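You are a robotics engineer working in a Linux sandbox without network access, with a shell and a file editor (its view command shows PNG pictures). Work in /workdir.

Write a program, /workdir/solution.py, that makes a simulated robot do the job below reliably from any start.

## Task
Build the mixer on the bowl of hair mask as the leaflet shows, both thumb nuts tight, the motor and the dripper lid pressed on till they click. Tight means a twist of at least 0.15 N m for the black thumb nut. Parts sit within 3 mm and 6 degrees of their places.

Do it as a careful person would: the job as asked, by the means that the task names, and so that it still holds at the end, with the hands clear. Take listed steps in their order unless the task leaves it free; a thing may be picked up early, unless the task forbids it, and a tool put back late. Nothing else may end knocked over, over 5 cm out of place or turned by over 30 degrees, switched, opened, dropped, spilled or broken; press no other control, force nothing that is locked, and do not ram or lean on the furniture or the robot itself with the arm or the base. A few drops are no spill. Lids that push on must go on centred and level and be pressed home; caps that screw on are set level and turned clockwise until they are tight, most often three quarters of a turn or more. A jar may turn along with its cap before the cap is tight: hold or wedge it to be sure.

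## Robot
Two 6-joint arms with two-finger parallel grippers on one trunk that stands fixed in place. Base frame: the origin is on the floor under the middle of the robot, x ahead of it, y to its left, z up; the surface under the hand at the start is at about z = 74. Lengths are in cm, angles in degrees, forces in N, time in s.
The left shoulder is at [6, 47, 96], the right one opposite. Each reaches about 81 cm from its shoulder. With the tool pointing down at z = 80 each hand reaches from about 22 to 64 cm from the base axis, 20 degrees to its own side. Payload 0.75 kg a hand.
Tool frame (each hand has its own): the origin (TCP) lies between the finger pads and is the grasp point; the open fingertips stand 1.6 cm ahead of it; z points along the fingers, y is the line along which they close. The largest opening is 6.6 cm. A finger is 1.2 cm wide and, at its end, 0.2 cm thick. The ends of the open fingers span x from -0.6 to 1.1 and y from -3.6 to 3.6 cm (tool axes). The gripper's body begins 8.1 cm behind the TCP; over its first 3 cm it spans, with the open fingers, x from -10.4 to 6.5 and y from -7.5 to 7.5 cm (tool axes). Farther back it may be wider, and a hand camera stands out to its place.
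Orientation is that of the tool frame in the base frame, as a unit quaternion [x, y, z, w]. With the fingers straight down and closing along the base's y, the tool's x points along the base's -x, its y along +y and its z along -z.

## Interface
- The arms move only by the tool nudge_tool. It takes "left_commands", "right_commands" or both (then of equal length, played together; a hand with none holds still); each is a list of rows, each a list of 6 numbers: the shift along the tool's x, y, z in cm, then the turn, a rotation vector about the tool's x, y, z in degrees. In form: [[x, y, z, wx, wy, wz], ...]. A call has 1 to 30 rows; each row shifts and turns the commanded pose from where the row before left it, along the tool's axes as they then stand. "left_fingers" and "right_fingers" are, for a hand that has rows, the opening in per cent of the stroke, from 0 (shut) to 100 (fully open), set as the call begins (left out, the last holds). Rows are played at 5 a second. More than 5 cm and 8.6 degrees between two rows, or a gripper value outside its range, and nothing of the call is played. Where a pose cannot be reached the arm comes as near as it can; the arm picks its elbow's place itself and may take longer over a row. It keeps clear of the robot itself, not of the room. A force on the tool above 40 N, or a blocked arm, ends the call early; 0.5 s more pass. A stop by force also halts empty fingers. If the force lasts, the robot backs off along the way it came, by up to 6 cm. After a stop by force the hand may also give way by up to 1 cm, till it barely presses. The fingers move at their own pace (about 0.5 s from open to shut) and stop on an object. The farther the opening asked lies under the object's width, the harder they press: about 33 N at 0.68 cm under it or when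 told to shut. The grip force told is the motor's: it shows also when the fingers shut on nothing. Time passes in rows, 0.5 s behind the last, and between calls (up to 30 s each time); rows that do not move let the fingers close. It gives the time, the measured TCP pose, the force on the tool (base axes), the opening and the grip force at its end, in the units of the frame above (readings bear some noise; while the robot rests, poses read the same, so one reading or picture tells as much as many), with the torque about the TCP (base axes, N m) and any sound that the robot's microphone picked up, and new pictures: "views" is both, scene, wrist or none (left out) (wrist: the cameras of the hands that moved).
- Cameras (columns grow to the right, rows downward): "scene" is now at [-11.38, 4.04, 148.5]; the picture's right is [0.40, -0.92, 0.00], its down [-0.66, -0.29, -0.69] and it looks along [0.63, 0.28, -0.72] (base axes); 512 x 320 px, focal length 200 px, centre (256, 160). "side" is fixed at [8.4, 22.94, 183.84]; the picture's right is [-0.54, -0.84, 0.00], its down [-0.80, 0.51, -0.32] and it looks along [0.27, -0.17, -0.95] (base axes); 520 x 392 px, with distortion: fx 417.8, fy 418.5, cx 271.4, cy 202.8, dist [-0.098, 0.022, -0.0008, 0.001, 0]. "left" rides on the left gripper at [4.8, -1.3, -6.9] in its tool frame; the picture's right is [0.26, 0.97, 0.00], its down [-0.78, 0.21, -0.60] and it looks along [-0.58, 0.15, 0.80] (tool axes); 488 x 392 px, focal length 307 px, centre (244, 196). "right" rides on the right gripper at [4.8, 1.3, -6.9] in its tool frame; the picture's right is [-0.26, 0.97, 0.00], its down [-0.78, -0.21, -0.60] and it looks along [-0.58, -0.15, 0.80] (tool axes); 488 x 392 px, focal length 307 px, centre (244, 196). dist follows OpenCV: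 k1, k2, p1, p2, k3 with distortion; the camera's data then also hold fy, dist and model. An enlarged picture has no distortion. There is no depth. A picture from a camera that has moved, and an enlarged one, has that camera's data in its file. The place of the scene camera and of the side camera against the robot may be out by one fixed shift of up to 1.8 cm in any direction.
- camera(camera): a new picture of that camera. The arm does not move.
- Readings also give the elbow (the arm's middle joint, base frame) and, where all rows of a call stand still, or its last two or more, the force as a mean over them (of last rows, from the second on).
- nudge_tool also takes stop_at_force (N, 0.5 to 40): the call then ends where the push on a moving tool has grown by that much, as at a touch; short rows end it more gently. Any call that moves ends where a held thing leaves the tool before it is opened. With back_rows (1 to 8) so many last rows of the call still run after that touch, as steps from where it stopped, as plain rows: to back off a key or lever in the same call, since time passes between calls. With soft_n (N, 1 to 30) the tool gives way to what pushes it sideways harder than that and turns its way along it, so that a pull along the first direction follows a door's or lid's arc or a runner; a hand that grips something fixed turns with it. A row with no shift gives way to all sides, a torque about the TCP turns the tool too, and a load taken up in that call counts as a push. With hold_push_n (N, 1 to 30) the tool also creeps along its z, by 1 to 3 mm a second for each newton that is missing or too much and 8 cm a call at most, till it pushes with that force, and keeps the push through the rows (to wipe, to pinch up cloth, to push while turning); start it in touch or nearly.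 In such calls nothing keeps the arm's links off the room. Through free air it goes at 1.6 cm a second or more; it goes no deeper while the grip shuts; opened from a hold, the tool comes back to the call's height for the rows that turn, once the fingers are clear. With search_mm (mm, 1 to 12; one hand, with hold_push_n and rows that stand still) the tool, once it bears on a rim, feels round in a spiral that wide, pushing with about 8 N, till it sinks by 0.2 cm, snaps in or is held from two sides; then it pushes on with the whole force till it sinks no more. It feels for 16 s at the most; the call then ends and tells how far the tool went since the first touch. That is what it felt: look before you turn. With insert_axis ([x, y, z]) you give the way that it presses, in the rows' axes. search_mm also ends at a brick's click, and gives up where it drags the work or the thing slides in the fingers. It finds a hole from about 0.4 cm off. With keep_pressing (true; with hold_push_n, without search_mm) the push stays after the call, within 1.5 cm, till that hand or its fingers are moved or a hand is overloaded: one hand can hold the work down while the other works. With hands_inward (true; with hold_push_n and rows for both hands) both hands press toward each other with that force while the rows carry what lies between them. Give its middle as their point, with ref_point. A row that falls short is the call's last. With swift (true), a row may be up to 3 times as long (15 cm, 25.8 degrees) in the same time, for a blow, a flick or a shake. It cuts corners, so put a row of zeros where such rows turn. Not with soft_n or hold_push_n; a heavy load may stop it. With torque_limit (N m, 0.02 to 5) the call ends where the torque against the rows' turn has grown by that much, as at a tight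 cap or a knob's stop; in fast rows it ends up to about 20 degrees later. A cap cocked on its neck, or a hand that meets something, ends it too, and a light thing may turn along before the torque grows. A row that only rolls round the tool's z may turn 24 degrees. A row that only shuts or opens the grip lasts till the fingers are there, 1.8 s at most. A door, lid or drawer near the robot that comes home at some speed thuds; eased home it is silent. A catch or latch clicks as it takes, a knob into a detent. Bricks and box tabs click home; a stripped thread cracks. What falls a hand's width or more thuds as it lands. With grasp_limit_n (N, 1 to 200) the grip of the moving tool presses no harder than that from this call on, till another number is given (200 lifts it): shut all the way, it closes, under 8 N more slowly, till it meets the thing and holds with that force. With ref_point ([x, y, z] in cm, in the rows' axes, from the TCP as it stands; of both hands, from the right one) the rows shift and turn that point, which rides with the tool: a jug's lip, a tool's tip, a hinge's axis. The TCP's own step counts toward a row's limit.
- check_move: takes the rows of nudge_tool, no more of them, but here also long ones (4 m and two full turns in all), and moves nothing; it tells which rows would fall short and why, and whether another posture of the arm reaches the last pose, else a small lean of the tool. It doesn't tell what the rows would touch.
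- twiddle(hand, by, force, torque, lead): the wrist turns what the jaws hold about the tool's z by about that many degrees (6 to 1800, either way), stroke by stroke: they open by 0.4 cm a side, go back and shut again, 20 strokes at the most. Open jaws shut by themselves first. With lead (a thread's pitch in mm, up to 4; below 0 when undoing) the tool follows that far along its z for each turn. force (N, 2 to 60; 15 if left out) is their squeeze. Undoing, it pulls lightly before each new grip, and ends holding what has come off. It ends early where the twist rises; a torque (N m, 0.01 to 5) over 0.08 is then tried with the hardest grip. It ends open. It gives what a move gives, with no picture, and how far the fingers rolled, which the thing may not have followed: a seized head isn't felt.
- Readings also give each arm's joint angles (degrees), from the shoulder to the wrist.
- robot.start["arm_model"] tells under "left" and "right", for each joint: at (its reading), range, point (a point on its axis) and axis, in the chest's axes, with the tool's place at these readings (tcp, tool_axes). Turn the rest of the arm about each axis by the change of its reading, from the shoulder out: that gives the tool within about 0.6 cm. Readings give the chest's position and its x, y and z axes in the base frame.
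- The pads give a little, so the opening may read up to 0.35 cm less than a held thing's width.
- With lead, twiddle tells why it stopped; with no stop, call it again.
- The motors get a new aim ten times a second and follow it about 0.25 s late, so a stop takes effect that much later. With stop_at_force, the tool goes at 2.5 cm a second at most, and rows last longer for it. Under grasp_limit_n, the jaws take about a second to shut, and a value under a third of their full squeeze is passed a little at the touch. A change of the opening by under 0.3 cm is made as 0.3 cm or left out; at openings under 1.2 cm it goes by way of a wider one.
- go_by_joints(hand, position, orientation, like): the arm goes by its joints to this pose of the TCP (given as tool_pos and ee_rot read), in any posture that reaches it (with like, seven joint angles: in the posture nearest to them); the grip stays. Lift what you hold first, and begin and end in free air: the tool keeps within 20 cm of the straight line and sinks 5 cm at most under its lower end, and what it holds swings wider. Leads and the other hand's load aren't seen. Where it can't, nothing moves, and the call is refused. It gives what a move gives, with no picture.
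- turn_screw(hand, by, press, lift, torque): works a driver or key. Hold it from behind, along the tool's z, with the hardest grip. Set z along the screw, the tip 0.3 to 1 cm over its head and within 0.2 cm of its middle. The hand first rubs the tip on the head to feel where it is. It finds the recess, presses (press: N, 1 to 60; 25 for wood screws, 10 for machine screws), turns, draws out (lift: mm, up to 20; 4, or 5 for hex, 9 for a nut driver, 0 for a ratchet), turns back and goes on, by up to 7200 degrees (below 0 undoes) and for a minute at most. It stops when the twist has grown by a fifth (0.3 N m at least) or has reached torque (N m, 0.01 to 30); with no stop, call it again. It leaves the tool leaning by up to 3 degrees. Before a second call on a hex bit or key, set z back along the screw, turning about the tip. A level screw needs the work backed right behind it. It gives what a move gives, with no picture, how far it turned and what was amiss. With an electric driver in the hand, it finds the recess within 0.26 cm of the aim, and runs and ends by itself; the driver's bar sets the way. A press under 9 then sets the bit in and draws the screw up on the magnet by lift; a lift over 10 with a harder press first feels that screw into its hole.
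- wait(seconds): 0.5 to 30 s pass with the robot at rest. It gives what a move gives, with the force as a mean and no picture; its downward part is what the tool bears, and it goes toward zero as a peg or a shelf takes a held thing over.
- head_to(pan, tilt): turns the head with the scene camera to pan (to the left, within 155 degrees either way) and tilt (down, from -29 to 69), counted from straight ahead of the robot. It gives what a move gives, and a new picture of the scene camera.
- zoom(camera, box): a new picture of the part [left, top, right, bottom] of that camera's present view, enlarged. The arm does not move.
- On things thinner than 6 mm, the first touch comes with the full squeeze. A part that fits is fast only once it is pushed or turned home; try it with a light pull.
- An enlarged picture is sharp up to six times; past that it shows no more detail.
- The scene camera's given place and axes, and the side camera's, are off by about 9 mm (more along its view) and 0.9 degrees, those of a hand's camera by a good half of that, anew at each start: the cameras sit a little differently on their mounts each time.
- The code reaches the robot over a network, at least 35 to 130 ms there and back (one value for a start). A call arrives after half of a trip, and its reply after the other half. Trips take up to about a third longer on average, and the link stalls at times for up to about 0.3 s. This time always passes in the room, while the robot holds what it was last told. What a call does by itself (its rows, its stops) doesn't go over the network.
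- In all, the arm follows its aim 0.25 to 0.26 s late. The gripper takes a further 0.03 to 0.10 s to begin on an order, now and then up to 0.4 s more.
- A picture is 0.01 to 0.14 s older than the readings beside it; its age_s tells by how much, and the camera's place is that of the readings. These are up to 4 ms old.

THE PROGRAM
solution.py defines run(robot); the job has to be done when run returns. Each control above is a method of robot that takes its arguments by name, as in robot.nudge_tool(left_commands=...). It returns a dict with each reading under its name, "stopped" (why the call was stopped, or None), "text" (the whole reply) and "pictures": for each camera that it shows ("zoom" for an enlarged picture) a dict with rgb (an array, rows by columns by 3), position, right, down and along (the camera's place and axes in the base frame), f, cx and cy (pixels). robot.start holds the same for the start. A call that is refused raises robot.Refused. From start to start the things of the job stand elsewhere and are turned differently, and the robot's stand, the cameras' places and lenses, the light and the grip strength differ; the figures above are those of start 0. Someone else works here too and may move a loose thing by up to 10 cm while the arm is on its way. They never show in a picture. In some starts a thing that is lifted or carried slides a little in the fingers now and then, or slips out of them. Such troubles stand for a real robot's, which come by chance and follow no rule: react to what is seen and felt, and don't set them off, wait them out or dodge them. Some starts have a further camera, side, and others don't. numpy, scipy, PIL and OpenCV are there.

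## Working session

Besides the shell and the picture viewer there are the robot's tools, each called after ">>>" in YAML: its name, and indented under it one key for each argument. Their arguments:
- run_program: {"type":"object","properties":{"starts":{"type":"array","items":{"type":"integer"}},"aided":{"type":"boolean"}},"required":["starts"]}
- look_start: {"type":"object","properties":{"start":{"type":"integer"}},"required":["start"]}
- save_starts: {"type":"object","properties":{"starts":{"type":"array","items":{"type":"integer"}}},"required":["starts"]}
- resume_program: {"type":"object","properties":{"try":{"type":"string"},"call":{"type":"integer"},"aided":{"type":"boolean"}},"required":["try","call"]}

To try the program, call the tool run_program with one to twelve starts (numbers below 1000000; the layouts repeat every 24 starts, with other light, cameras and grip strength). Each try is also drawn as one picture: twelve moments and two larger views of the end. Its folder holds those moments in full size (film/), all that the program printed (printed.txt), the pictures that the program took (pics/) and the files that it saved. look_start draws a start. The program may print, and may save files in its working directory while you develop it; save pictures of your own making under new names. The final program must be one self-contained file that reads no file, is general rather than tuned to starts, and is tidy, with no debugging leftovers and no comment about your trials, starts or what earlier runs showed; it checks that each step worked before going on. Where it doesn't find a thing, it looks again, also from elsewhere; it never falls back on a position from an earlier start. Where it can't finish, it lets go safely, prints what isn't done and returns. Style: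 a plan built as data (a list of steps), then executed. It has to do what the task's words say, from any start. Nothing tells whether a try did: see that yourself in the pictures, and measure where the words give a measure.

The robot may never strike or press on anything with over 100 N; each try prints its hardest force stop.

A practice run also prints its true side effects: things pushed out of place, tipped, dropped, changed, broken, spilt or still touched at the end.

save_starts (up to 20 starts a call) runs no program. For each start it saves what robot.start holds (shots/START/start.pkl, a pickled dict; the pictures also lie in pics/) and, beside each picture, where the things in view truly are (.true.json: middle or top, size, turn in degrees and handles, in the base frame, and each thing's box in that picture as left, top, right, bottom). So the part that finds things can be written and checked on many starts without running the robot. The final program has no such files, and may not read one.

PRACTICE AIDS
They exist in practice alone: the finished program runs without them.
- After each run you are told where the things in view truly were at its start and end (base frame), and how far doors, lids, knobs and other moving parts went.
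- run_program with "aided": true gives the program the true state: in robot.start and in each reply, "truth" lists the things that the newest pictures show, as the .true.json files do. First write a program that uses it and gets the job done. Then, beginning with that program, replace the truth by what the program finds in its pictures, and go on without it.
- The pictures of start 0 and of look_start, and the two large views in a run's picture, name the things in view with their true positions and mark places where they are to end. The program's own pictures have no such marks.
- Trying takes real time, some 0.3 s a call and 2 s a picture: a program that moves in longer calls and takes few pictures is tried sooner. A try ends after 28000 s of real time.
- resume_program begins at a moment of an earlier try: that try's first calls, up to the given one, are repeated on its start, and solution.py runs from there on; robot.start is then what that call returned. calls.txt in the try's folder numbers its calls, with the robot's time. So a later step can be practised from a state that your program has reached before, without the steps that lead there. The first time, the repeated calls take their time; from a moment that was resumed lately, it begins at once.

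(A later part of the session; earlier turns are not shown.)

```bash
cd /workdir; cat src/d_view.py src/e_belief.py
```

```text
# ---------------------------------------------------------------- pictures and edge fitting

# the ranges of red against green, blue against green and brightness, as logarithms and against the white table
TINTS = {"wood": ((0.17, 0.27), (-0.55, -0.32), (-0.45, 0.2)), "steel": ((0.01, 0.17), (-0.3, -0.02), (-0.55, -0.18)),
         "blue": ((-0.7, -0.2), (0.3, 0.8), (-2.5, -0.6)), "mask": ((0.03, 0.09), (-0.45, -0.3), (-0.1, 0.25)),
         "grey": ((-0.05, 0.02), (0.02, 0.11), (-0.75, -0.38)), "green": ((-0.4, -0.17), (-0.3, -0.1), (-1.0, -0.1)),
         "red": ((0.7, 1.4), (-0.45, 0.05), (-0.7, 0.15)), "white": ((-0.03, 0.0), (0.0, 0.05), (0.05, 0.4)),
         "yellow": ((0.15, 0.4), (-2.2, -0.8), (-1.0, 0.2)), "cream": ((0.01, 0.06), (-0.16, -0.07), (-0.1, 0.4)),
         "orange": ((0.45, 0.9), (-1.3, -0.3), (-0.8, 0.3)), "black": ((-0.05, 0.08), (-0.12, 0.1), (-4.0, -0.8))}
TINT_SLACK = (0.04, 0.06, 0.14)
SCATTER = 1.3 * (np.arange(500)[:, None] * (0.7549, 0.5698) % 1) - 0.15


def gather(maps, layers, places, weights, span):
    """The weighted sum of the maps' values at the places, for every shift of up to span."""
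    votes = np.zeros((2 * span + 1, 2 * span + 1), np.float32)
    for layer, (x, y), weight in zip(layers, np.round(places).astype(int) - span, np.float32(weights)):
        patch = maps[layer, max(y, 0):y + 2 * span + 1, max(x, 0):x + 2 * span + 1]
        votes[max(-y, 0):, max(-x, 0):][:patch.shape[0], :patch.shape[1]] += weight * patch
    return votes


class View:
    """One picture, the frame of its camera and the bodies that may stand in its way."""

    def __init__(self, picture, frame):
        self.rgb = np.asarray(picture["rgb"])
        self.f, self.centre = float(picture["f"]), np.array([picture["cx"], picture["cy"]], float) - 0.5
        self.size = np.array(self.rgb.shape[1::-1])
        self.frame, self.screens = frame, []
        self.forget()

    @property
    def eye(self):
        return self.frame[:3, 3]

    def forget(self):
        self.tensors, self.maps = {}, {}

    def project(self, points):
        local = (np.asarray(points, float) - self.eye) @ self.frame[:3, :3]
        return local[..., :2] / np.maximum(local[..., 2:], 0.1) * self.f + self.centre

    def rays(self, pixels):
        flat = (np.atleast_2d(pixels) - self.centre) / self.f
        return unit(np.c_[flat, np.ones(len(flat))]) @ self.frame[:3, :3].T

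    def on_level(self, pixel, z):
        ray = self.rays(pixel)[0]
        return self.eye + ray * (z - self.eye[2]) / min(ray[2], -0.05)

    def holds(self, pixels, margin=3):
        return ((pixels > margin) & (pixels < self.size - 1 - margin)).all(-1)

    def scale(self, point):
        """Pixels to the centimetre at a point."""
        return self.f / max((point - self.eye) @ self.frame[:3, 2], 1.0)

    def tensor(self, blur):
        """Products of the colour gradients, in units of the picture's grain."""
        if blur not in self.tensors:
            image = cv2.GaussianBlur(np.sqrt(self.rgb.astype(np.float32) + 8), (0, 0), blur)
            grey = image.mean(2, keepdims=True)
            image = 1.6 * image - 0.6 * grey
            gx, gy = cv2.Sobel(image, cv2.CV_32F, 1, 0), cv2.Sobel(image, cv2.CV_32F, 0, 1)
            tensor = np.dstack([cv2.transform(p, np.ones((1, 3))) for p in (gx * gx, gx * gy, gy * gy)])
            grain = max(float(np.percentile((tensor[::3, ::3, 0] + tensor[::3, ::3, 2]), 40)), 0.02 / blur ** 2)
            self.tensors[blur] = tensor / grain
        return self.tensors[blur]

    def outline(self, shape, frame, count=400):
        """The shape's edges that the camera sees: points, pixels, normals in the picture, weights."""
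        spacing = max(shape.radius * 16 / count, 2.0 / self.scale(carry(frame, shape.centre)))
        points, along, weights = shape.edges(carry(inverse(frame), self.eye), spacing)
        points, along = carry(frame, points), along @ frame[:3, :3].T
        pixels = self.project(points)
        keep = self.holds(pixels)
        points, along, weights, pixels = points[keep], along[keep], weights[keep], pixels[keep]
        if len(points):
            tangent = self.project(points + 0.01 * along) - pixels
            weights = weights * np.minimum(np.linalg.norm(tangent, axis=1) / (0.007 * self.scale(points.mean(0))), 1)
            normals = unit(tangent)[:, ::-1] * (1, -1)
            far = np.linalg.norm(points - self.eye, axis=1)
            aside = [self.rays(pixels + side * 0.012 * self.f / far[:, None] * normals) for side in (1, -1)]
            own = depth_along([(shape, frame)], self.eye, np.vstack(aside)).reshape(2, -1).max(0)
            keep = (own > far - 0.06) & (depth_along(self.screens, self.eye, self.rays(pixels)) > far - 0.1)
            return points[keep], pixels[keep], normals[keep], weights[keep]
        return points, pixels, pixels, weights

    def ridges(self, pixels, normals, reach, blur):
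        """Edge strength (0 to 1) and place of the edges met along each normal."""
        offsets = np.arange(-np.ceil(reach / blur) - 1, np.ceil(reach / blur) + 2) * blur
        spots = (pixels[:, None] + offsets[:, None] * normals[:, None]).astype(np.float32)
        xx, xy, yy = np.moveaxis(cv2.remap(self.tensor(blur), spots, None, cv2.INTER_LINEAR), 2, 0)
        nx, ny = normals[:, :1], normals[:, 1:]
        across = np.maximum(xx * nx * nx + 2 * xy * nx * ny + yy * ny * ny, 0)
        slope = np.sqrt(across)
        before, here, after = slope[:, :-2], slope[:, 1:-1], slope[:, 2:]
        strength = (across / (across + 30) * (across / (xx + yy + 1e-6)) ** 6)[:, 1:-1]
        fine = np.clip(0.5 * (before - after) / np.minimum(before - 2 * here + after, -1e-6), -0.5, 0.5)
        return np.where((here > before) & (here >= after), strength, 0), offsets[1:-1] + fine * blur

    def edge_maps(self, stride):
        """For each of eight directions, how near each place of a coarse grid is to an edge of that direction."""
        if stride not in self.maps:
            xx, xy, yy = np.moveaxis(self.tensor(1.0 if stride < 3 else 2.0), 2, 0)
            maps = []
            for angle in np.radians(np.arange(8) * 22.5):
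                c, s = np.float32([np.cos(angle), np.sin(angle)])
                across = np.maximum(xx * (c * c) + xy * (2 * c * s) + yy * (s * s), 0)
                share = np.square(across / (xx + yy + 1e-6))
                strength = cv2.GaussianBlur(across / (across + 60) * share * share, (0, 0), 0.6 * stride)
                maps.append(strength[::stride, ::stride])
            maps = np.array(maps)
            self.maps[stride] = maps - 0.5 * maps.mean(0)
        return self.maps[stride]

    def edge_votes(self, shape, frame, span, stride):
        """For each shift on the coarse grid, how well the shape's edges fit the picture: those along it and those across."""
        _, pixels, normals, weights = self.outline(shape, frame, 110)
        bins = np.round(np.degrees(np.arctan2(normals[:, 1], normals[:, 0])) / 22.5).astype(int) % 8
        along = np.abs(normals @ np.linalg.eigh((normals.T * weights) @ normals)[1][:, 1]) > 0.8
        return np.array([gather(self.edge_maps(stride), bins[some], pixels[some] / stride, weights[some] / (weights[some].sum() + 2), span)
                         for some in (along, ~along)])

    def slide(self, shape, frame, radius, stride):
        """Slides the shape's outline over the picture, by up to radius pixels. Gives the best match and its frame."""
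        span = int(radius / stride) + 1
        votes = self.edge_votes(shape, frame, span, stride).mean(0)
        centre = carry(frame, shape.centre)
        ray = self.rays(self.project(centre) + stride * (np.array(cheapest(-votes))[::-1] - span))[0]
        return float(votes.max()), nudged(frame, np.r_[0, 0, 0, turn_between(centre - self.eye, ray)], self.eye) if votes.any() else frame

    def tint_maps(self, stride):
        """For each of the tints, how well each place of a coarse grid matches it. The table and the boards tell the light."""
        if ("tints", stride) not in self.maps:
            image = cv2.blur(self.rgb, (stride + 1, stride + 1))[::stride, ::stride]
            red, green, blue = np.moveaxis(np.log(image.astype(np.float32) + 6), 2, 0)
            skip = red.shape[1] // 60
            rays = self.rays(stride * skip * np.argwhere(np.isfinite(red[::skip, ::skip]))[:, ::-1])
            far = (TABLE_Z - self.eye[2]) / np.minimum(rays[:, 2], -0.05)
            benched = (np.abs(self.eye + far[:, None] * rays - (50, 15, 0))[:, :2] < (28, 65)).all(1)
            hues = np.c_[(red - green)[::skip, ::skip].ravel(), (blue - green)[::skip, ::skip].ravel()][benched]
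            casts = np.array(list(product(np.arange(-0.1, 0.22, 0.01), np.arange(-0.28, 0.1, 0.01))), np.float32)
            tree = cKDTree(np.vstack([hues, hues - (0.205, -0.39), casts.mean(0)]))
            cast = casts[tree.query_ball_point(casts, 0.03, return_length=True).argmax()]
            shrink = min(1.3 * np.median(far) / self.f, 0.5)
            rough = cv2.medianBlur(cv2.resize(self.rgb[..., 0], None, fx=shrink, fy=shrink, interpolation=cv2.INTER_AREA), 25)
            light = np.log(cv2.resize(rough, red.shape[::-1]).astype(np.float32) + 6)
            tint = red - green - cast[0], blue - green - cast[1], red - light
            self.maps["tints", stride] = np.array([
                np.exp(-0.5 * sum(((t - np.clip(t, *span)) / slack) ** 2 for t, span, slack in zip(tint, spans, TINT_SLACK)))
                for spans in TINTS.values()])
        return self.maps["tints", stride]

    def tint_votes(self, shape, frame, span, stride):
        """How well the shape's colours fit the picture, and end where it ends, for each shift on the coarse grid."""
        corners = self.project(carry(frame, shape.hull))
        pixels = corners.min(0) + np.ptp(corners, axis=0) * SCATTER
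        pixels = pixels[self.holds(pixels)]
        if not len(pixels):
            return np.zeros((2 * span + 1, 2 * span + 1), np.float32)
        rays = self.rays(pixels)
        depths = shape.hit(carry(inverse(frame), self.eye), rays @ frame[:3, :3])
        open_view = depth_along(self.screens, self.eye, rays) > np.minimum(depths.min(0), length(carry(frame, shape.centre) - self.eye))
        on = np.isfinite(depths.min(0))
        tints = np.array([list(TINTS).index(solid.colour) for solid in shape.opaque])[depths.argmin(0)]
        tints[~on] = np.bincount(tints[on], minlength=1).argmax()
        used = np.where(on, np.cumsum(on), np.cumsum(~on)) <= 65
        weights = open_view * np.where(on, 1 / (1 + (on & used & open_view).sum()), -0.5 / (1 + (~on & used).sum()))
        return gather(self.tint_maps(stride), tints[used], pixels[used] / stride, weights[used], span)

    def slopes(self, points, pixels, normals, pivot):
        """Pixels that each edge point moves along its normal for a shift (cm) and turn (degrees)."""
        depth = (points - self.eye) @ self.frame[:3, 2]
        local = np.c_[normals, -(normals * (pixels - self.centre)).sum(1) / self.f] * (self.f / depth)[:, None]
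        push = local @ self.frame[:3, :3].T
        return np.c_[push, np.radians(cross(points - pivot, push))]


@dataclass
class Fit:
    frame: np.ndarray
    score: float = 0.0
    seen: float = 0.0
    worst: float = 0.0   # the score of the edges of the direction that fits least
    spread: np.ndarray = field(default_factory=lambda: np.eye(6) * 100)


def firmness(position, angle, axes=np.eye(3)):
    """Information matrix of a guess that is good to so many cm and degrees along the given axes."""
    both = np.kron(np.eye(2), axes)
    return both @ np.diag(1 / np.r_[np.broadcast_to(position, 3), np.broadcast_to(angle, 3)] ** 2) @ both.T


def fit_edges(views, shape, frame, firm, reaches=(8, 4, 2), guess=None, pivot=None, count=400):
    """Moves the shape until its edges lie on the pictures' edges, held to the guess by firm."""
    guess = frame if guess is None else guess
    local = shape.centre if pivot is None else pivot
    for reach in reaches:
        centre, rows = carry(frame, local), []
        for view in views:
            points, pixels, normals, weights = view.outline(shape, frame, count)
            if len(points):
                rows.append((view.slopes(points, pixels, normals, centre), weights, normals,
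                             *view.ridges(pixels, normals, reach, 2.0 if reach > 9 else 1.0)))
        if not rows:
            return Fit(frame)
        slopes, weights, normals, strength, place = (np.concatenate(column) for column in zip(*rows))
        step, away = np.zeros(6), difference(frame, guess, local)
        share = weights * min(1.0, 80 / weights.sum())
        for width in np.geomspace(0.6 * reach, max(0.25 * reach, 0.6), 5):
            pull = strength * np.exp(-0.5 * ((place - (slopes @ step)[:, None]) / width) ** 2)
            total = pull.sum(1)
            trust = share * total / (total + 0.15) / max(0.5 * width, 0.5) ** 2
            information = slopes.T @ (slopes * trust[:, None]) + firm
            aim = (pull * place).sum(1) / (total + 1e-9)
            step = np.linalg.solve(information, slopes.T @ (trust * aim) - firm @ away)
        frame = nudged(frame, step, centre)
    match = (strength * np.exp(-0.5 * ((place - (slopes @ step)[:, None]) / 0.9) ** 2)).max(1)
    facing = weights * (ring(1.0, 12)[:6] @ normals.T) ** 4
    worst = (facing @ match / (facing.sum(1) + 2)).min()
    return Fit(frame, float(match @ weights / weights.sum()), float(weights.sum()), float(worst), np.linalg.inv(information))


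# ---------------------------------------------------------------- what is known, and how well


def doubt(position, angle, axes=np.eye(3)):
    """Covariance of a frame that is good to so many cm and degrees along the given axes."""
    both = np.kron(np.eye(2), axes)
    return both @ np.diag(np.r_[np.broadcast_to(position, 3), np.broadcast_to(angle, 3)] ** 2.0) @ both.T


class Belief:
    """One Kalman filter over the arms' errors, the cameras' mounts and the places of all things."""

    SIZE = 6 * (len(STOCK) + 7)

    def __init__(self):
        self.nodes, self.cov = [], np.zeros((self.SIZE, self.SIZE))

    def enrol(self, node):
        self.nodes.append(node)
        return slice(6 * len(self.nodes) - 6, 6 * len(self.nodes))

    def reset(self, node, spread):
        self.cov[node.slot] = self.cov[:, node.slot] = 0
        self.cov[node.slot, node.slot] = spread

    def state(self):
        return self.cov.copy(), [dict(vars(node)) for node in self.nodes]

    def go_back(self, state):
        """Returns to a state. The robot must have rested since."""
        self.cov = state[0]
        for node, figures in zip(self.nodes, state[1]):
            vars(node).update(figures)

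    @contextmanager
    def trial(self):
        """Whatever is taken in within this block is forgotten afterwards."""
        before = self.state()
        yield
        self.go_back(before)

    def absorb(self, slopes, before, step, after):
        """Takes in that slopes @ state, known to within before, turned out to be step to within after."""
        gain = self.cov @ slopes.T @ np.linalg.inv(before)
        for node, change in zip(self.nodes, (gain @ step).reshape(-1, 6)):
            node.correct(change)
        self.cov -= gain @ (before - after) @ gain.T
        self.cov = (self.cov + self.cov.T) / 2


class Node:
    """An uncertain frame that rides on its parent, or stands in the room."""

    def __init__(self, belief, parent, local, spread):
        self.belief, self.slot = belief, belief.enrol(self)
        self.attach(parent, local, spread)

    def attach(self, parent, local, spread):
        self.parent, self.local = parent, local
        self.belief.reset(self, spread)

    @property
    def frame(self):
        return self.local if self.parent is None else self.parent.frame @ self.local

    def loosen(self, position, angle):
        """Allows for an unseen movement; the figures are along the room's axes."""
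        self.belief.cov[self.slot, self.slot] += doubt(position, angle, self.frame[:3, :3].T)

    def correct(self, change):
        self.local = self.local @ make_frame(rotation_of(change[3:]), change[:3])

    def own_motion(self, pivot):
        frame = self.frame
        axes = frame[:3, :3]
        return np.block([[axes, np.radians(cross(axes.T, pivot - frame[:3, 3])).T], [np.zeros((3, 3)), axes]])

    def motion(self, pivot):
        """How the body point at pivot shifts and turns with each figure of the belief."""
        slopes = np.zeros((6, Belief.SIZE)) if self.parent is None else self.parent.motion(pivot)
        slopes[:, self.slot] = self.own_motion(pivot)
        return slopes


class Thing(Node):
    """A part, a board or the leaflet. While it is missing, it stays an obstacle where it was last seen."""

    def __init__(self, belief, kind):
        super().__init__(belief, None, shift(), doubt(1.0, 1.0))
        self.kind, self.missing, self.false_places, self.leads, self.failed_grips = kind, True, [], [], []
        self.seat, self.clicked, self.tries = None, False, 0

    def put(self, frame, camera, position, angle):
        """Sets it where a camera saw it on a known level, so that it shares that camera's error."""
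        self.attach(None, frame, np.zeros((6, 6)))
        ray, slopes, cov = self.centre - camera.frame[:3, 3], camera.motion(self.centre), self.belief.cov
        slopes[:3] -= np.outer(ray / ray[2], slopes[2])
        slopes[3:5] = 0
        slopes = np.linalg.solve(self.own_motion(self.centre), slopes)
        shared = slopes @ cov
        cov[self.slot], cov[:, self.slot], cov[self.slot, self.slot] = shared, shared.T, shared @ slopes.T
        self.loosen(position, angle)
        self.missing = False

    def stir(self, position, angle):
        """Allows for the ways in which it may have moved: between the pads, or along what carries it, but never as far as its twin."""
        if isinstance(self.parent, Arm):
            back = inverse(self.local)
            lever = np.block([[np.eye(3), np.radians(cross(np.eye(3), -carry(back, PAD))).T], [np.zeros((3, 3)), np.eye(3)]])
            spread = doubt(position * np.array([1, 0.4, 1]), angle * np.array([0.6, 1, 0.6]), back[:3, :3])
            self.belief.cov[self.slot, self.slot] += lever @ spread @ lever.T
        elif self.parent is None:
            self.loosen(position * np.array([1, 1, 0.15]), angle * np.array([0.05, 0.05, 1]))
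        else:
            play = 1.0 if self.kind is LID else 0.3
            self.loosen(min(position, 0.3) * np.array([play, play, 0.2]), min(angle, 4.0) * np.array([0.1, 0.1, 0.5]))
            if STOCK.count(self.kind) > 1:
                position, angle = min(position, 0.3), min(angle, 4.0)
            self.parent.stir(*(position, angle) if self.parent.parent or position > 0.5 else (0.1 * position, 0.03 * angle))

    @property
    def out_of_pads(self):
        """Whether it counts as held, though the fingers would not touch it."""
        if not isinstance(self.parent, Arm):
            return False
        pads = PAD + np.outer((0.5, -0.5), (0, self.parent.gap, 0))
        return self.kind.shape.distance(carry(inverse(self.local), pads)).max() > 0.9

    @property
    def root(self):
        return self.parent.root if isinstance(self.parent, Thing) else self

    @property
    def body(self):
        return self.kind.shape, self.frame

    @property
    def screen(self):
        """The body as it hides others; a board must not hide the foot of what stands on it."""
        return self.kind.shape, shift(z=-0.6 * (self.kind in BOARDS)) @ self.frame

    @property
    def centre(self):
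        return carry(self.frame, self.kind.shape.centre)
```

```bash
cd /workdir; cat src/g_grips.py src/h_spot.py
```

```text
# ---------------------------------------------------------------- ways to hold a part

SPINS = turn(2, np.arange(0, 360, 15))
LEEWAY = 0.5   # between each open finger and the part
AJAR = 0.7     # how far the fingers open where two hands meet


def spread_balls(frames, balls):
    """The balls as each of the frames carries them."""
    middles = balls[:, :3] @ np.swapaxes(frames[..., :3, :3], -1, -2) + frames[..., None, :3, 3]
    return np.concatenate([middles, np.broadcast_to(balls[:, 3:], middles.shape[:-1] + (1,))], -1)


def lowest(balls):
    return (balls[..., 2] - balls[..., 3]).min(-1)


@cache
def filling_of(kind):
    """Balls that fill a part, for keeping it clear of things while it is carried."""
    shape, size = kind.shape, max(kind.shape.radius / 6, 0.5)
    grid = np.array(list(product(*[fill(c - h, c + h, 0.7 * size) for c, h in zip(shape.centre, shape.half)])))
    inside = grid[shape.distance(grid) < 0.5 * size]
    return np.c_[inside, np.full(len(inside), 0.7 * size)]


@cache
def skin_of(kind):
    """Points all over the surface of a part."""
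    shape = kind.shape
    points = shape.centre + (shape.half + 0.03) * np.random.default_rng(0).uniform(-1, 1, (150000, 3))
    return points[np.abs(shape.distance(points)) < 0.03][:2500]


def room_for(balls, bodies, limit=1.0):
    """For each set of balls, its least distance from the bodies, up to a limit."""
    flat = balls.reshape(-1, 4)
    gap = np.full(len(flat), limit)
    if len(flat):
        low, high = flat[:, :3].min(0) - 6, flat[:, :3].max(0) + 6
        for shape, frame in bodies:
            centre = carry(frame, shape.centre)
            if (centre + shape.radius > low).all() and (centre - shape.radius < high).all():
                local = carry(inverse(frame), flat[:, :3])
                near = (np.abs(local - shape.centre) - shape.half).max(1) < flat[:, 3] + limit
                if near.any():
                    gap[near] = np.minimum(gap[near], shape.distance(local[near]) - flat[near, 3])
    return gap.reshape(balls.shape[:-1]).min(-1)


def opening(width):
    return round(min(width + 2 * LEEWAY, STROKE), 1)


def between_pads(points, margin=0.0):
    """Which points, in the tool's frame, lie between the pads and so far within their edges."""
    x, back = points[..., 0], TIP - points[..., 2]
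    return (back > 0.05 + margin) & (back < 1.8 - margin) & (x > margin - 0.12 - 0.36 * back) & (x < 0.8 - margin + 0.2 * back)


def bite(holds, handle, low, high):
    """How long a piece of a band lies between the pads."""
    axis = np.array([(*handle, height, 0) for height in np.linspace(low, high, 60)])
    return (high - low) * between_pads(spread_balls(holds, axis)).mean(-1)


@dataclass
class Grips:
    """All ways to hold a kind of part: holds[k, s] is the part's frame in the tool's, for grip k at spin s."""

    holds: np.ndarray
    width: np.ndarray
    cost: np.ndarray


def holds_on(kind, band, pitch, spin):
    """A few good holds on one band of a part at one pitch, each with the length that it grasps."""
    radius, low, high = band
    long = high - low > 2.5
    heights = np.linspace(low + 0.8, high - 0.8, 3) if long else np.linspace(low + 0.2, high - 0.2, 5)
    across = 0.0 if kind is NUT and pitch == 0 else 0.3
    holds = np.array([shift(across, 0, depth) @ turn(1, 180 + pitch) @ spin @ shift(-kind.handle[0], -kind.handle[1], -height)
                      for height in heights for depth in ((0.7,) if long or kind.keyed else (0.7, 0.9, 1.1, 1.3))])
    grasped, body = bite(holds, kind.handle, low, high), [(kind.shape, shift())]
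    shut = spread_balls(inverse(holds), hand_balls(round(2 * radius + 0.4, 1)))
    wide = spread_balls(inverse(holds)[:, None] @ [shift(), shift(z=-1.5)], hand_balls(opening(2 * radius)))
    good = (grasped > 0.42) & (room_for(shut, body) > 0.15) & (room_for(wide, body).min(1) > 0.15)
    holds, grasped = holds[good], grasped[good]
    if long or not good.any():
        return zip(holds, grasped)
    tips = (inverse(holds) @ (0.35, 0, TIP, 1))[:, 2]
    shallow = tips * np.cos(np.radians(pitch))
    best = [(grasped + 0.01 * shallow).argmax(), (np.minimum(grasped, 0.6) + 0.1 * shallow).argmax(), tips.argmax(), tips.argmin()]
    best = list(set(best[:1 if kind.keyed else 4 if 45 < abs(pitch) < 135 else 2] + [shallow.argmax()] * (not kind.keyed)))
    return zip(holds[best], grasped[best])


@cache
def grips_of(kind):
    found = []
    pitches, spins = (range(-60, 61, 15), SPINS) if kind.keyed else (range(-165, 181, 15), SPINS[:1])
    for band, pitch, spin in product(kind.bands, pitches, spins):
        for hold, grasped in holds_on(kind, band, pitch, spin):
            lever = carry(hold, kind.shape.centre) - PAD
            cost = 1.0 / grasped + kind.heft * length(lever) + 0.15 * abs(lever[0]) * kind.keyed + kind.bands.index(band)
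            found.append(([hold] if kind.keyed else hold @ SPINS, 2 * band[0], cost))
    return Grips(*map(np.array, zip(*found)))


def room_to_pass(grips, hold, width, stride):
    """For each grip and every so many of its spins, how well a second hand clears the one that has the part."""
    tools = hold @ inverse(grips.holds[:, ::stride])
    room = np.where(tools[..., 2, 2] < 0.05, 0.8, 0)
    for other, (mine, theirs) in product(np.unique(grips.width), ((0, 0), (0, AJAR), (AJAR, 0))):
        free = (room > 0.1) & (grips.width == other)[:, None]
        balls = spread_balls(tools[free], hand_balls(round(other + theirs, 1)))
        room[free] = np.minimum(room[free], room_for(balls, [(hand_shape(round(width + mine, 1)), shift())], 0.8))
    return room


def pinch_cost(room, least=0.1):
    return np.where(room > least, 0.3 / np.maximum(room, least), np.inf)


@cache
def passes_of(kind):
    """The cost of passing a part from each grip to each other grip."""
    grips = grips_of(kind)
    if kind.keyed:
        return np.full((len(grips.width),) * 2, np.inf)
    return np.array([pinch_cost(room_to_pass(grips, holds[0], width, 6).max(1), 0.2) for holds, width in zip(grips.holds, grips.width)])


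# ---------------------------------------------------------------- making out parts in a picture


@dataclass
class Sighting:
    kind: Kind
    frame: np.ndarray
    score: float


@cache
def resting_frames(kind):
    """For each tilt at which a part may lie, its frames at all turns, with its middle over the origin."""
    shape, found = kind.shape, []
    for tilt in kind.rests:
        upright = tilt % 180 == 0
        whole = kind.period if upright else 360
        count = max(int(whole / np.clip(40 / max(shape.half[:2 if upright else 3]), 5, 30)), 1)
        frame = turn(1, tilt) @ turn(2, 0 if upright else kind.period / 2)
        frame = shift(*-carry(frame, shape.centre)[:2], -carry(frame, shape.hull)[:, 2].min()) @ frame
        found.append(turn(2, (np.arange(count) / count - 0.5) * whole) @ frame)
    return found


def rating(edges, tints):
    return (edges + 0.15) * np.sqrt(np.clip(tints, 0, 0.6))


def hunches(view, kind, rests, place, radius):
    """Rough matches of a part that lies in one of some ways within a radius of a place on the bench."""
    shape, scale = kind.shape, view.scale(place)
    stride = 2 if shape.radius * scale < 70 else 4 if shape.radius * scale < 180 else 8
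    span, frames = int(radius * scale / stride) + 1, shift(*place) @ rests
    if not view.holds(view.project(place), -stride * span / 2) or view.tint_votes(shape, frames[0], span, stride).max() < 0.16:
        return
    blend = np.mean if kind is BEATER else np.min
    votes = np.array([rating(blend(view.edge_votes(shape, frame, span, stride), 0), view.tint_votes(shape, frame, span, stride))
                      for frame in frames])
    for _ in range(4):
        k, row, column = cheapest(-votes)
        centre = carry(frames[k], shape.centre)
        moved = view.on_level(view.project(centre) + stride * (np.array([column, row]) - span), centre[2])
        yield Sighting(kind, shift(*moved - centre) @ frames[k], float(votes.max()))
        if kind in BOARDS:
            votes[np.abs(wrap(np.arange(len(votes)) - k, len(votes))) < 3] = 0
        else:
            apart = int(0.6 * shape.half[0] * scale / stride) + 2
            votes[:, max(row - apart, 0):row + apart, max(column - apart, 0):column + apart] = 0


def sharpened(view, kind, frame):
    """Fits a rough match closely, and rates it by its edges and its colours. Most parts stand upright."""
    shape = kind.shape
    size = shape.radius * view.scale(carry(frame, shape.centre))
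    firm = firmness((1.0, 1.0, 1.0), (0.5, 0.5, 10) if kind in STEADY else 12)
    fit = fit_edges([view], shape, frame, firm, (26, 18, 12, 8, 4, 2) if size > 100 else (8, 6, 4, 2) if size > 40 else (4, 3, 2))
    edges = (fit.worst + fit.score * fit.seen / (fit.seen + 10)) / 2 + 0.06 * (tilt_of(fit.frame) < 35)
    tints = view.tint_votes(shape, fit.frame, 0, 2)[0, 0]
    return Sighting(kind, fit.frame, float(rating(edges, tints)))


def is_free(kind, frame, bodies):
    """Whether a part can be at a frame without lying within another part."""
    parts = [body for body in bodies if PLANK not in body[0].solids or kind in BOARDS]
    for shape, other in parts:
        if shape is kind.shape and length(carry(frame - other, shape.centre)[:2]) < 1.6 and frame[:3, 2] @ other[:3, 2] > 0.85:
            return False
    return np.mean(room_for(spread_balls(frame, filling_of(kind) * (1, 1, 1, 0))[:, None], parts) < 0.3) < 0.35


def clutter_in(view):
    """Folded clothes beside the work: large patches that are much less red than the table, as low blocks."""
    red, green, _ = np.moveaxis(np.log(view.rgb.astype(np.float32) + 6), 2, 0)
    columns, rows = np.clip(view.project(list(product(range(70, 86, 2), range(-50, -10, 2), (TABLE_Z,)))), 0, view.size - 1).astype(int).T
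    count, patches = cv2.connectedComponents(np.uint8(red - green < np.median((red - green)[rows, columns]) - 0.28))
    blocks = []
    for patch in range(1, count):
        pixels = np.argwhere(patches == patch)[:, ::-1]
        if len(pixels) > 150:
            outline = np.array([view.on_level(pixel, TABLE_Z + 2)[:2] for pixel in cv2.convexHull(pixels)[:, 0]])
            if np.ptp(outline, axis=0).min() > 16 and outline[:, 1].min() > 45:
                blocks.append((Shape(prism(outline, TABLE_Z, TABLE_Z + 3.5, None)), shift()))
    return blocks


def sightings(view, kind, places, radius, guesses=(), count=10):
    """Frames at which the picture may show a part, near the places or at the guesses, the likeliest first."""
    screens, view.screens, frames = view.screens, [], list(guesses)
    level = TABLE_Z if kind in STEADY else BOARD_Z
    for rests in resting_frames(kind):
        chosen = []
        rough = [hunch for place in places for hunch in hunches(view, kind, rests, np.r_[place[:2], level], radius)]
        for hunch in sorted(rough, key=lambda hunch: -hunch.score):
            apart = [difference(hunch.frame, other, kind.shape.centre) * (1, 1, 1, 0, 0, 0.02 * kind.shape.radius * kind.keyed)
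                     for other in chosen[:count]]
            if len(chosen) < count and all(length(way) > 0.3 * kind.shape.radius for way in apart) and is_free(kind, hunch.frame, screens):
                chosen.append(hunch.frame)
        frames += chosen
    view.screens = screens
    found = [sharpened(view, kind, frame) for frame in frames]
    return sorted((seen for seen in found if is_free(kind, seen.frame, screens)), key=lambda seen: -seen.score)
```

```bash
cd /workdir; cat src/h_table.py
```

```text
# ---------------------------------------------------------------- the bench: what stands where, and looking at it

PICTURE = np.array([488.0, 392.0])
WRIST_FOCUS = 306.6
PARKED = {"left": (-20, -15, 100, 0, 85), "right": (-5, -15, 100, 0, 85)}
SAFE_Z = 87.0   # above all loose parts, wherever they may have got to
STIRS = ((0.05, 1.0), (0.3, 4.0), (1.0, 12.0), (2.2, 28.0))
TABLE = (Shape(box((20, 130), (-120, 130), (60, TABLE_Z))), shift())


class Bench:
    def __init__(self, robot):
        self.robot, self.belief = robot, Belief()
        self.left, self.right = self.arms = [Arm(robot, self.belief, side) for side in ("left", "right")]
        self.left.mate, self.right.mate = self.right, self.left
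        picture = robot.head_to(pan=12, tilt=50)["pictures"]["scene"]
        self.head = Node(self.belief, None, camera_frame(picture), doubt((1.3, 1.3, 1.5), 0.9))
        self.things = [Thing(self.belief, kind) for kind in STOCK]
        self.boards, self.bowl = self.all(*BOARDS), self.all(BOWL)[0]
        self.fitted, self.done, self.clutter = {"bowl": self.bowl}, set(), []

    def all(self, *kinds):
        return [thing for thing in self.things if thing.kind in kinds]

    def bodies(self, *without):
        """Everything that a hand must keep clear of, but for what the hands carry."""
        return [t.body for t in self.things if t not in without and t.parent not in self.arms] + [TABLE] + self.clutter

    def screens(self, thing):
        return [arm.body for arm in self.arms] + [t.screen for t in self.things if t is not thing and not t.missing]

    def over_board(self, points):
        """How far within a board's edge each point lies; negative beside the boards."""
        inside = [PLANK.hull.max(0)[:2] - np.abs(carry(inverse(board.frame), points)[:, :2]) for board in self.boards]
        return np.max(np.min(inside, -1), 0)

    # looking

    def overview(self):
        """One large picture of the bench, pieced together from enlarged ones of the scene camera."""
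        wide = View(self.robot.camera(camera="scene")["pictures"]["scene"], self.head.frame)
        self.clutter = clutter_in(wide)
        corners = np.clip(wide.project(list(product((23, 78), (-44, 74), (TABLE_Z, 84)))), 0, wide.size)
        tile = np.array([16, 10]) * round(wide.f / 36)
        counts = np.minimum(np.ceil(np.ptp(corners, axis=0) / tile).astype(int), wide.size // tile)
        first = np.clip((corners.min(0) + corners.max(0) - counts * tile) / 2, 0, wide.size - counts * tile).astype(int)

        def enlarged(corner):
            picture = self.robot.zoom(camera="scene", box=np.r_[corner, corner + tile].tolist())["pictures"]["zoom"]
            rgb, (x, y) = np.asarray(picture["rgb"]), corner
            wanted, given = (cv2.GaussianBlur(part.astype(np.float32) + 4, (0, 0), 5) for part in (
                wide.rgb[y:y + tile[1], x:x + tile[0]], cv2.resize(rgb, tile.tolist(), interpolation=cv2.INTER_AREA)))
            return dict(picture, rgb=np.clip(rgb * cv2.resize(wanted / given, rgb.shape[1::-1]), 0, 255).astype(np.uint8))

        tiles = [[enlarged(first + tile * (i, j)) for i in range(counts[0])] for j in range(counts[1])]
        return View(dict(tiles[0][0], rgb=np.vstack([np.hstack([t["rgb"] for t in row]) for row in tiles])), self.head.frame)

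    def snap(self, arm, things=(), most=5.0):
        """A picture from the hand's camera, enlarged so far that the things still fit in."""
        middle, half = PICTURE / 2, PICTURE / 2
        if things:
            pixels = []
            for thing in things:
                local = carry(inverse(arm.camera.frame) @ thing.frame, thing.kind.shape.hull)
                most = min(most, max(thing.kind.finest * local[:, 2].mean() / WRIST_FOCUS, 1))
                unsure = self.unsureness(arm.camera, thing, thing.centre)[1]
                margin = 6 + 2.5 * np.sqrt(np.trace(unsure[:3, :3]) / 2) * WRIST_FOCUS / max(local[:, 2].min(), 4)
                flat = local[:, :2] / np.maximum(local[:, 2:], 1) * WRIST_FOCUS + PICTURE / 2
                pixels += [flat.min(0) - margin, flat.max(0) + margin]
            low, high = np.clip([np.min(pixels, 0), np.max(pixels, 0)], 0, PICTURE)
            half = PICTURE / 2 * np.clip(((high - low) / PICTURE).max(), 1 / most, 1)
            middle = np.clip((low + high) / 2, half, PICTURE - half)
        picture = self.robot.zoom(camera=arm.side, box=np.r_[middle - half, middle + half].tolist())["pictures"]["zoom"]
        arm.note_picture(picture)
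        return View(picture, arm.camera.frame)

    def unsureness(self, camera, node, pivot, across=np.inf):
        """How a node moves against a camera with the belief's figures, and the covariance of that.

        The fewer pixels the node spans, the less its size in the picture tells about its distance."""
        slopes = node.motion(pivot) - camera.motion(pivot)
        ray = pivot - camera.frame[:3, 3]
        jitter = doubt((0.015, 0.015, (0.004 + 1.2 / across) * length(ray)), 0.15, rotation_of(turn_between(UP, ray)))
        return slopes, slopes @ self.belief.cov @ slopes.T + jitter

    def match(self, view, kind, frame, unsure):
        """The best fit of a part's edges within its uncertainty."""
        shape, firm = kind.shape, np.linalg.inv(unsure)
        axis, scale = frame[:3, 2], view.scale(carry(frame, shape.centre))
        sideways = np.sqrt(np.linalg.eigvalsh(view.frame[:3, :2].T @ unsure[:3, :3] @ view.frame[:3, :2])[-1])
        spin = np.sqrt(axis @ unsure[3:, 3:] @ axis)
        lean = np.sqrt(max(np.trace(unsure[3:, 3:]) - spin ** 2, 0) / 2)
        pace = min(kind.period / 3, 40 / shape.half[0]) if kind.period else 360
        count = int(min(2.5 * spin, kind.period / 2) / pace + 0.4)
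        starts = [frame @ turn(2, k * pace) for k in range(-count, count + 1)]
        if lean > 8:
            leans = np.vstack([np.zeros((1, 2))] + [ring(15 * k, 6 * k) for k in range(1, int(lean / 7.5) + 1)])
            starts = [nudged(start, np.r_[0, 0, 0, frame[:3, :2] @ way], carry(frame, shape.centre)) for start in starts for way in leans]
        ray = carry(frame, shape.centre) - view.eye
        deep, swell = np.sqrt(unit(ray) @ unsure[:3, :3] @ unit(ray)), 6 * length(ray) / (shape.radius * scale)
        count = int(min(2.5 * deep / swell, 3))
        starts = [shift(*unit(ray) * k * max(swell, 0.8 * deep)) @ start for start in starts for k in range(-count, count + 1)]
        if 2.5 * sideways * scale > 8 or len(starts) > 5:
            stride = 2 if sideways * scale < 30 else 4
            starts = [found for _, found in sorted((view.slide(shape, start, 3 * sideways * scale, stride) for start in starts),
                                                   key=lambda slid: -slid[0])[:3]] + [frame]
        loose = scale * (min(sideways, 0.1) + np.radians(min(lean, 6)) * shape.radius + 0.01 * np.sqrt(np.trace(unsure[:3, :3])) * shape.radius)
        reaches = (20, 14, 8, 5, 3, 2) if loose > 10 else (12, 8, 4, 2) if loose > 4 else (7, 4, 2)
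        fits = [fit_edges([view], shape, start, firm, reaches, frame) for start in starts]
        away = [difference(fit.frame, frame, shape.centre) for fit in fits]
        return max(zip(fits, away), key=lambda pair: pair[0].score - 0.004 * pair[1] @ firm @ pair[1])[0]

    def measure(self, camera, view, thing, least=0.33):
        """Finds a thing in a picture and takes that into the belief.

        Gives the score of the match, 0 if the thing isn't there, and None where too little of it can be seen."""
        view.frame, view.screens = camera.frame, self.screens(thing)
        scale = view.scale(thing.centre)
        slopes, unsure = self.unsureness(camera, thing, thing.centre, 2 * thing.kind.shape.radius * scale)
        if thing.missing or view.outline(*thing.body)[3].sum() < 12 + min(0.6 * scale * np.sqrt(np.trace(unsure[:3, :3])), 30):
            return None
        fit = self.match(view, thing.kind, thing.frame, unsure)
        step = difference(fit.frame, thing.frame, thing.kind.shape.centre)
        surprise = step @ np.linalg.solve(unsure, step)
        if fit.score - 0.003 * max(surprise - 12, 0) < least or surprise > 60:
            return 0 if fit.seen > 60 else None
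        self.belief.absorb(slopes, unsure, step, fit.spread)
        return fit.score - 0.002 * surprise

    def measure_fingers(self, arm, view):
        """The fingers in a picture tell how the camera sits on the hand."""
        shape, view.frame, view.screens = fingertips(round(arm.gap, 2)), arm.camera.frame, []
        slopes, unsure = self.unsureness(arm.camera, arm, carry(arm.frame, shape.centre))
        fit = self.match(view, Kind("fingers", shape), arm.frame, unsure)
        if fit.score > 0.52:
            self.belief.absorb(slopes, unsure, difference(fit.frame, arm.frame, shape.centre), fit.spread)

    def find(self, camera, view, thing):
        """Measures a thing that may have moved, a little or else a good deal. The farther, the better it has to match."""
        thing.stir(*STIRS[0])
        outcomes = [(0, self.belief.state())]
        for level, stir in enumerate(STIRS):
            with self.belief.trial():
                if level:
                    thing.stir(*stir)
                score = self.measure(camera, view, thing, 0.21 + 0.055 * level)
                if score and thing.out_of_pads:
                    score = 0
                if score is None and len(outcomes) == 1:
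                    return None
                if score:
                    outcomes.append((score - 0.055 * level, self.belief.state()))
            if score and score > 0.42:
                break
        score, state = max(outcomes, key=lambda outcome: outcome[0])
        self.belief.go_back(state)
        return score

    def look(self, arm, thing, kin=(), most=5.0):
        """Takes a picture of a thing and gives what find gives. Its kin are measured too, and may vouch for it."""
        view = self.snap(arm, [thing], most)
        found = self.find(arm.camera, view, thing)
        vouched = [self.measure(arm.camera, view, other) for other in kin]
        return found or (None if any(vouched) else found)

    # moving about

    def swept(self, arm, postures, gap):
        """For each posture, balls that fill the arm, its hand and its load."""
        balls = hand_balls(round(max(arm.gap, gap or 0), 1))
        if arm.load:
            balls = np.vstack([balls, spread_balls(arm.load.local, filling_of(arm.load.kind))])
        return np.concatenate([spread_balls(arm.tool_at(postures), balls), arm.limb_balls(postures)], -2)

    def clearance(self, arm, postures, gap=None, limit=3.0, without=()):
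        """For each posture, how far the arm, its hand and its load stay from everything."""
        balls = self.swept(arm, postures, gap)
        others = [arm.mate.body] + ([arm.mate.load.body] if arm.mate.load else [])
        limbs = arm.mate.limb_balls(arm.mate.joints)
        large = balls[..., balls.reshape(-1, balls.shape[-2], 4)[0, :, 3] > 2, None, :]
        apart = (np.linalg.norm(large[..., :3] - limbs[:, :3], axis=-1) - large[..., 3] - limbs[:, 3]).min((-1, -2))
        return np.minimum(room_for(balls, self.bodies(*without) + others, limit), apart)

    def route(self, arm, goal, gap=None):
        """Postures to pass on the way to a goal posture, and by how much that way falls short of a safe distance."""
        options = []
        for first, last in sorted(product((0, 6, 12, 20, 28), repeat=2), key=sum):
            corners = np.array([arm.joints, arm.raised(arm.joints, first), arm.raised(goal, last), goal])
            if np.isfinite(strain(corners[1:3][[first > 0, last > 0]])).all():
                counts = [int(np.abs(b - a) @ (0.5, 0.5, 0.4, 0.15, 0.2, 0.08)) + 1 for a, b in zip(corners, corners[1:])]
                way = np.vstack([np.linspace(a, b, n, endpoint=False) for a, b, n in zip(corners, corners[1:], counts)] + [goal])
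                room, tips = self.clearance(arm, way, gap), arm.tool_at(way)[:, :3, 3]
                ends = [room[k] + 0.25 * np.linalg.norm(tips - tips[k], axis=1) - 0.2 for k in (0, -1)]
                low = lowest(self.swept(arm, way, gap))
                floors = [low[k] + np.linalg.norm((tips - tips[k])[:, :2], axis=1) - 4 for k in (0, -1)]
                dip = min(0.1 * (np.minimum(np.minimum(*floors), SAFE_Z - 1) - low).max(), 0.5)
                options.append((max((np.minimum(np.minimum(*ends), 2.5) - room).max(), dip), corners[1:]))
                if options[-1][0] <= 0:
                    break
        short, corners = min(options, key=lambda option: option[0])
        return corners, short

    def travel(self, arm, goal, gap=None, pace=1.2):
        """Takes the arm to a posture by a free way."""
        arm.anchor()
        corners, short = self.route(arm, goal, gap)
        if short > 1.5:
            raise Mishap(f"no free way for the {arm.side} arm")
        if arm.follow(corners, pace, 2, gap=gap):
            raise Mishap(f"the {arm.side} arm was stopped on its way")

    def park(self, arm):
        goal = np.r_[PARKED[arm.side], np.clip(arm.joints[5], -90, 90)]
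        if np.abs(arm.joints - goal)[:3].max() > 5:
            self.travel(arm, goal)

    def vantages(self, arm, point, distance, elevation=90):
        """Postures from which the hand's camera sees a point from about an elevation, the easiest first."""
        tools = np.array([turn(2, heading) @ turn(1, 180 + tilt) @ turn(2, roll - heading) for tilt in (0, 15, 30, 45, 60)
                          for heading in range(0, 360, 45 if tilt else 360) for roll in range(0, 360, 30)])
        sight = carry(arm.lens, distance * unit(np.array([0, -0.25, 1])))
        tools[:, :3, 3] = point - tools[:, :3, :3] @ sight
        back = unit((tools @ arm.lens)[:, :3, 3] - point)
        low = np.maximum(SAFE_Z - lowest(spread_balls(tools, hand_balls(STROKE))), 0)
        tools[:, :3, 3] += back * (low / np.maximum(back[:, 2], 0.3))[:, None]
        postures = arm.solve(tools)
        cost = strain(postures) + low / 20 + np.abs(postures - arm.joints)[:, 3:].max(1) / 400
        cost += (360 / elevation * (np.sin(np.radians(elevation)) - back[:, 2])) ** 2 / 4
        order = np.argsort(cost)[:min(np.isfinite(cost).sum(), 120)]
        return postures[order][self.clearance(arm, postures[order], STROKE, 4.0) > 3.5]

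    def tour(self, arm, point, distance, count, elevation=90):
        """Takes the hand's camera to see a point, each time from another side."""
        options = self.vantages(arm, point, distance, elevation)
        sights = unit((arm.tool_at(options) @ arm.lens)[:, :3, 3] - point)
        cost = np.linspace(0, 90 / elevation, len(options))
        for _ in range(min(count, len(options))):
            best = cost.argmin()
            self.travel(arm, options[best], STROKE)
            yield
            cost += 3 * np.maximum(1 - np.linalg.norm(sights - sights[best], axis=1) / 0.6, 0)
            cost += np.abs(options - options[best]).max(1) / 150

    def inspect(self, arm, thing, views=1):
        """Measures a thing and its neighbours from above, and from other sides if need be."""
        near = [t for t in self.things if t is not thing and t.root is thing.root]
        seen = 0
        for _ in self.tour(arm, thing.centre, 15 + thing.kind.shape.radius, views + 2):
            seen += bool(self.look(arm, thing, near, 4.0 if seen else 2.0))
            if seen == views:
                break
        if not seen:
            raise Lost(thing)
```

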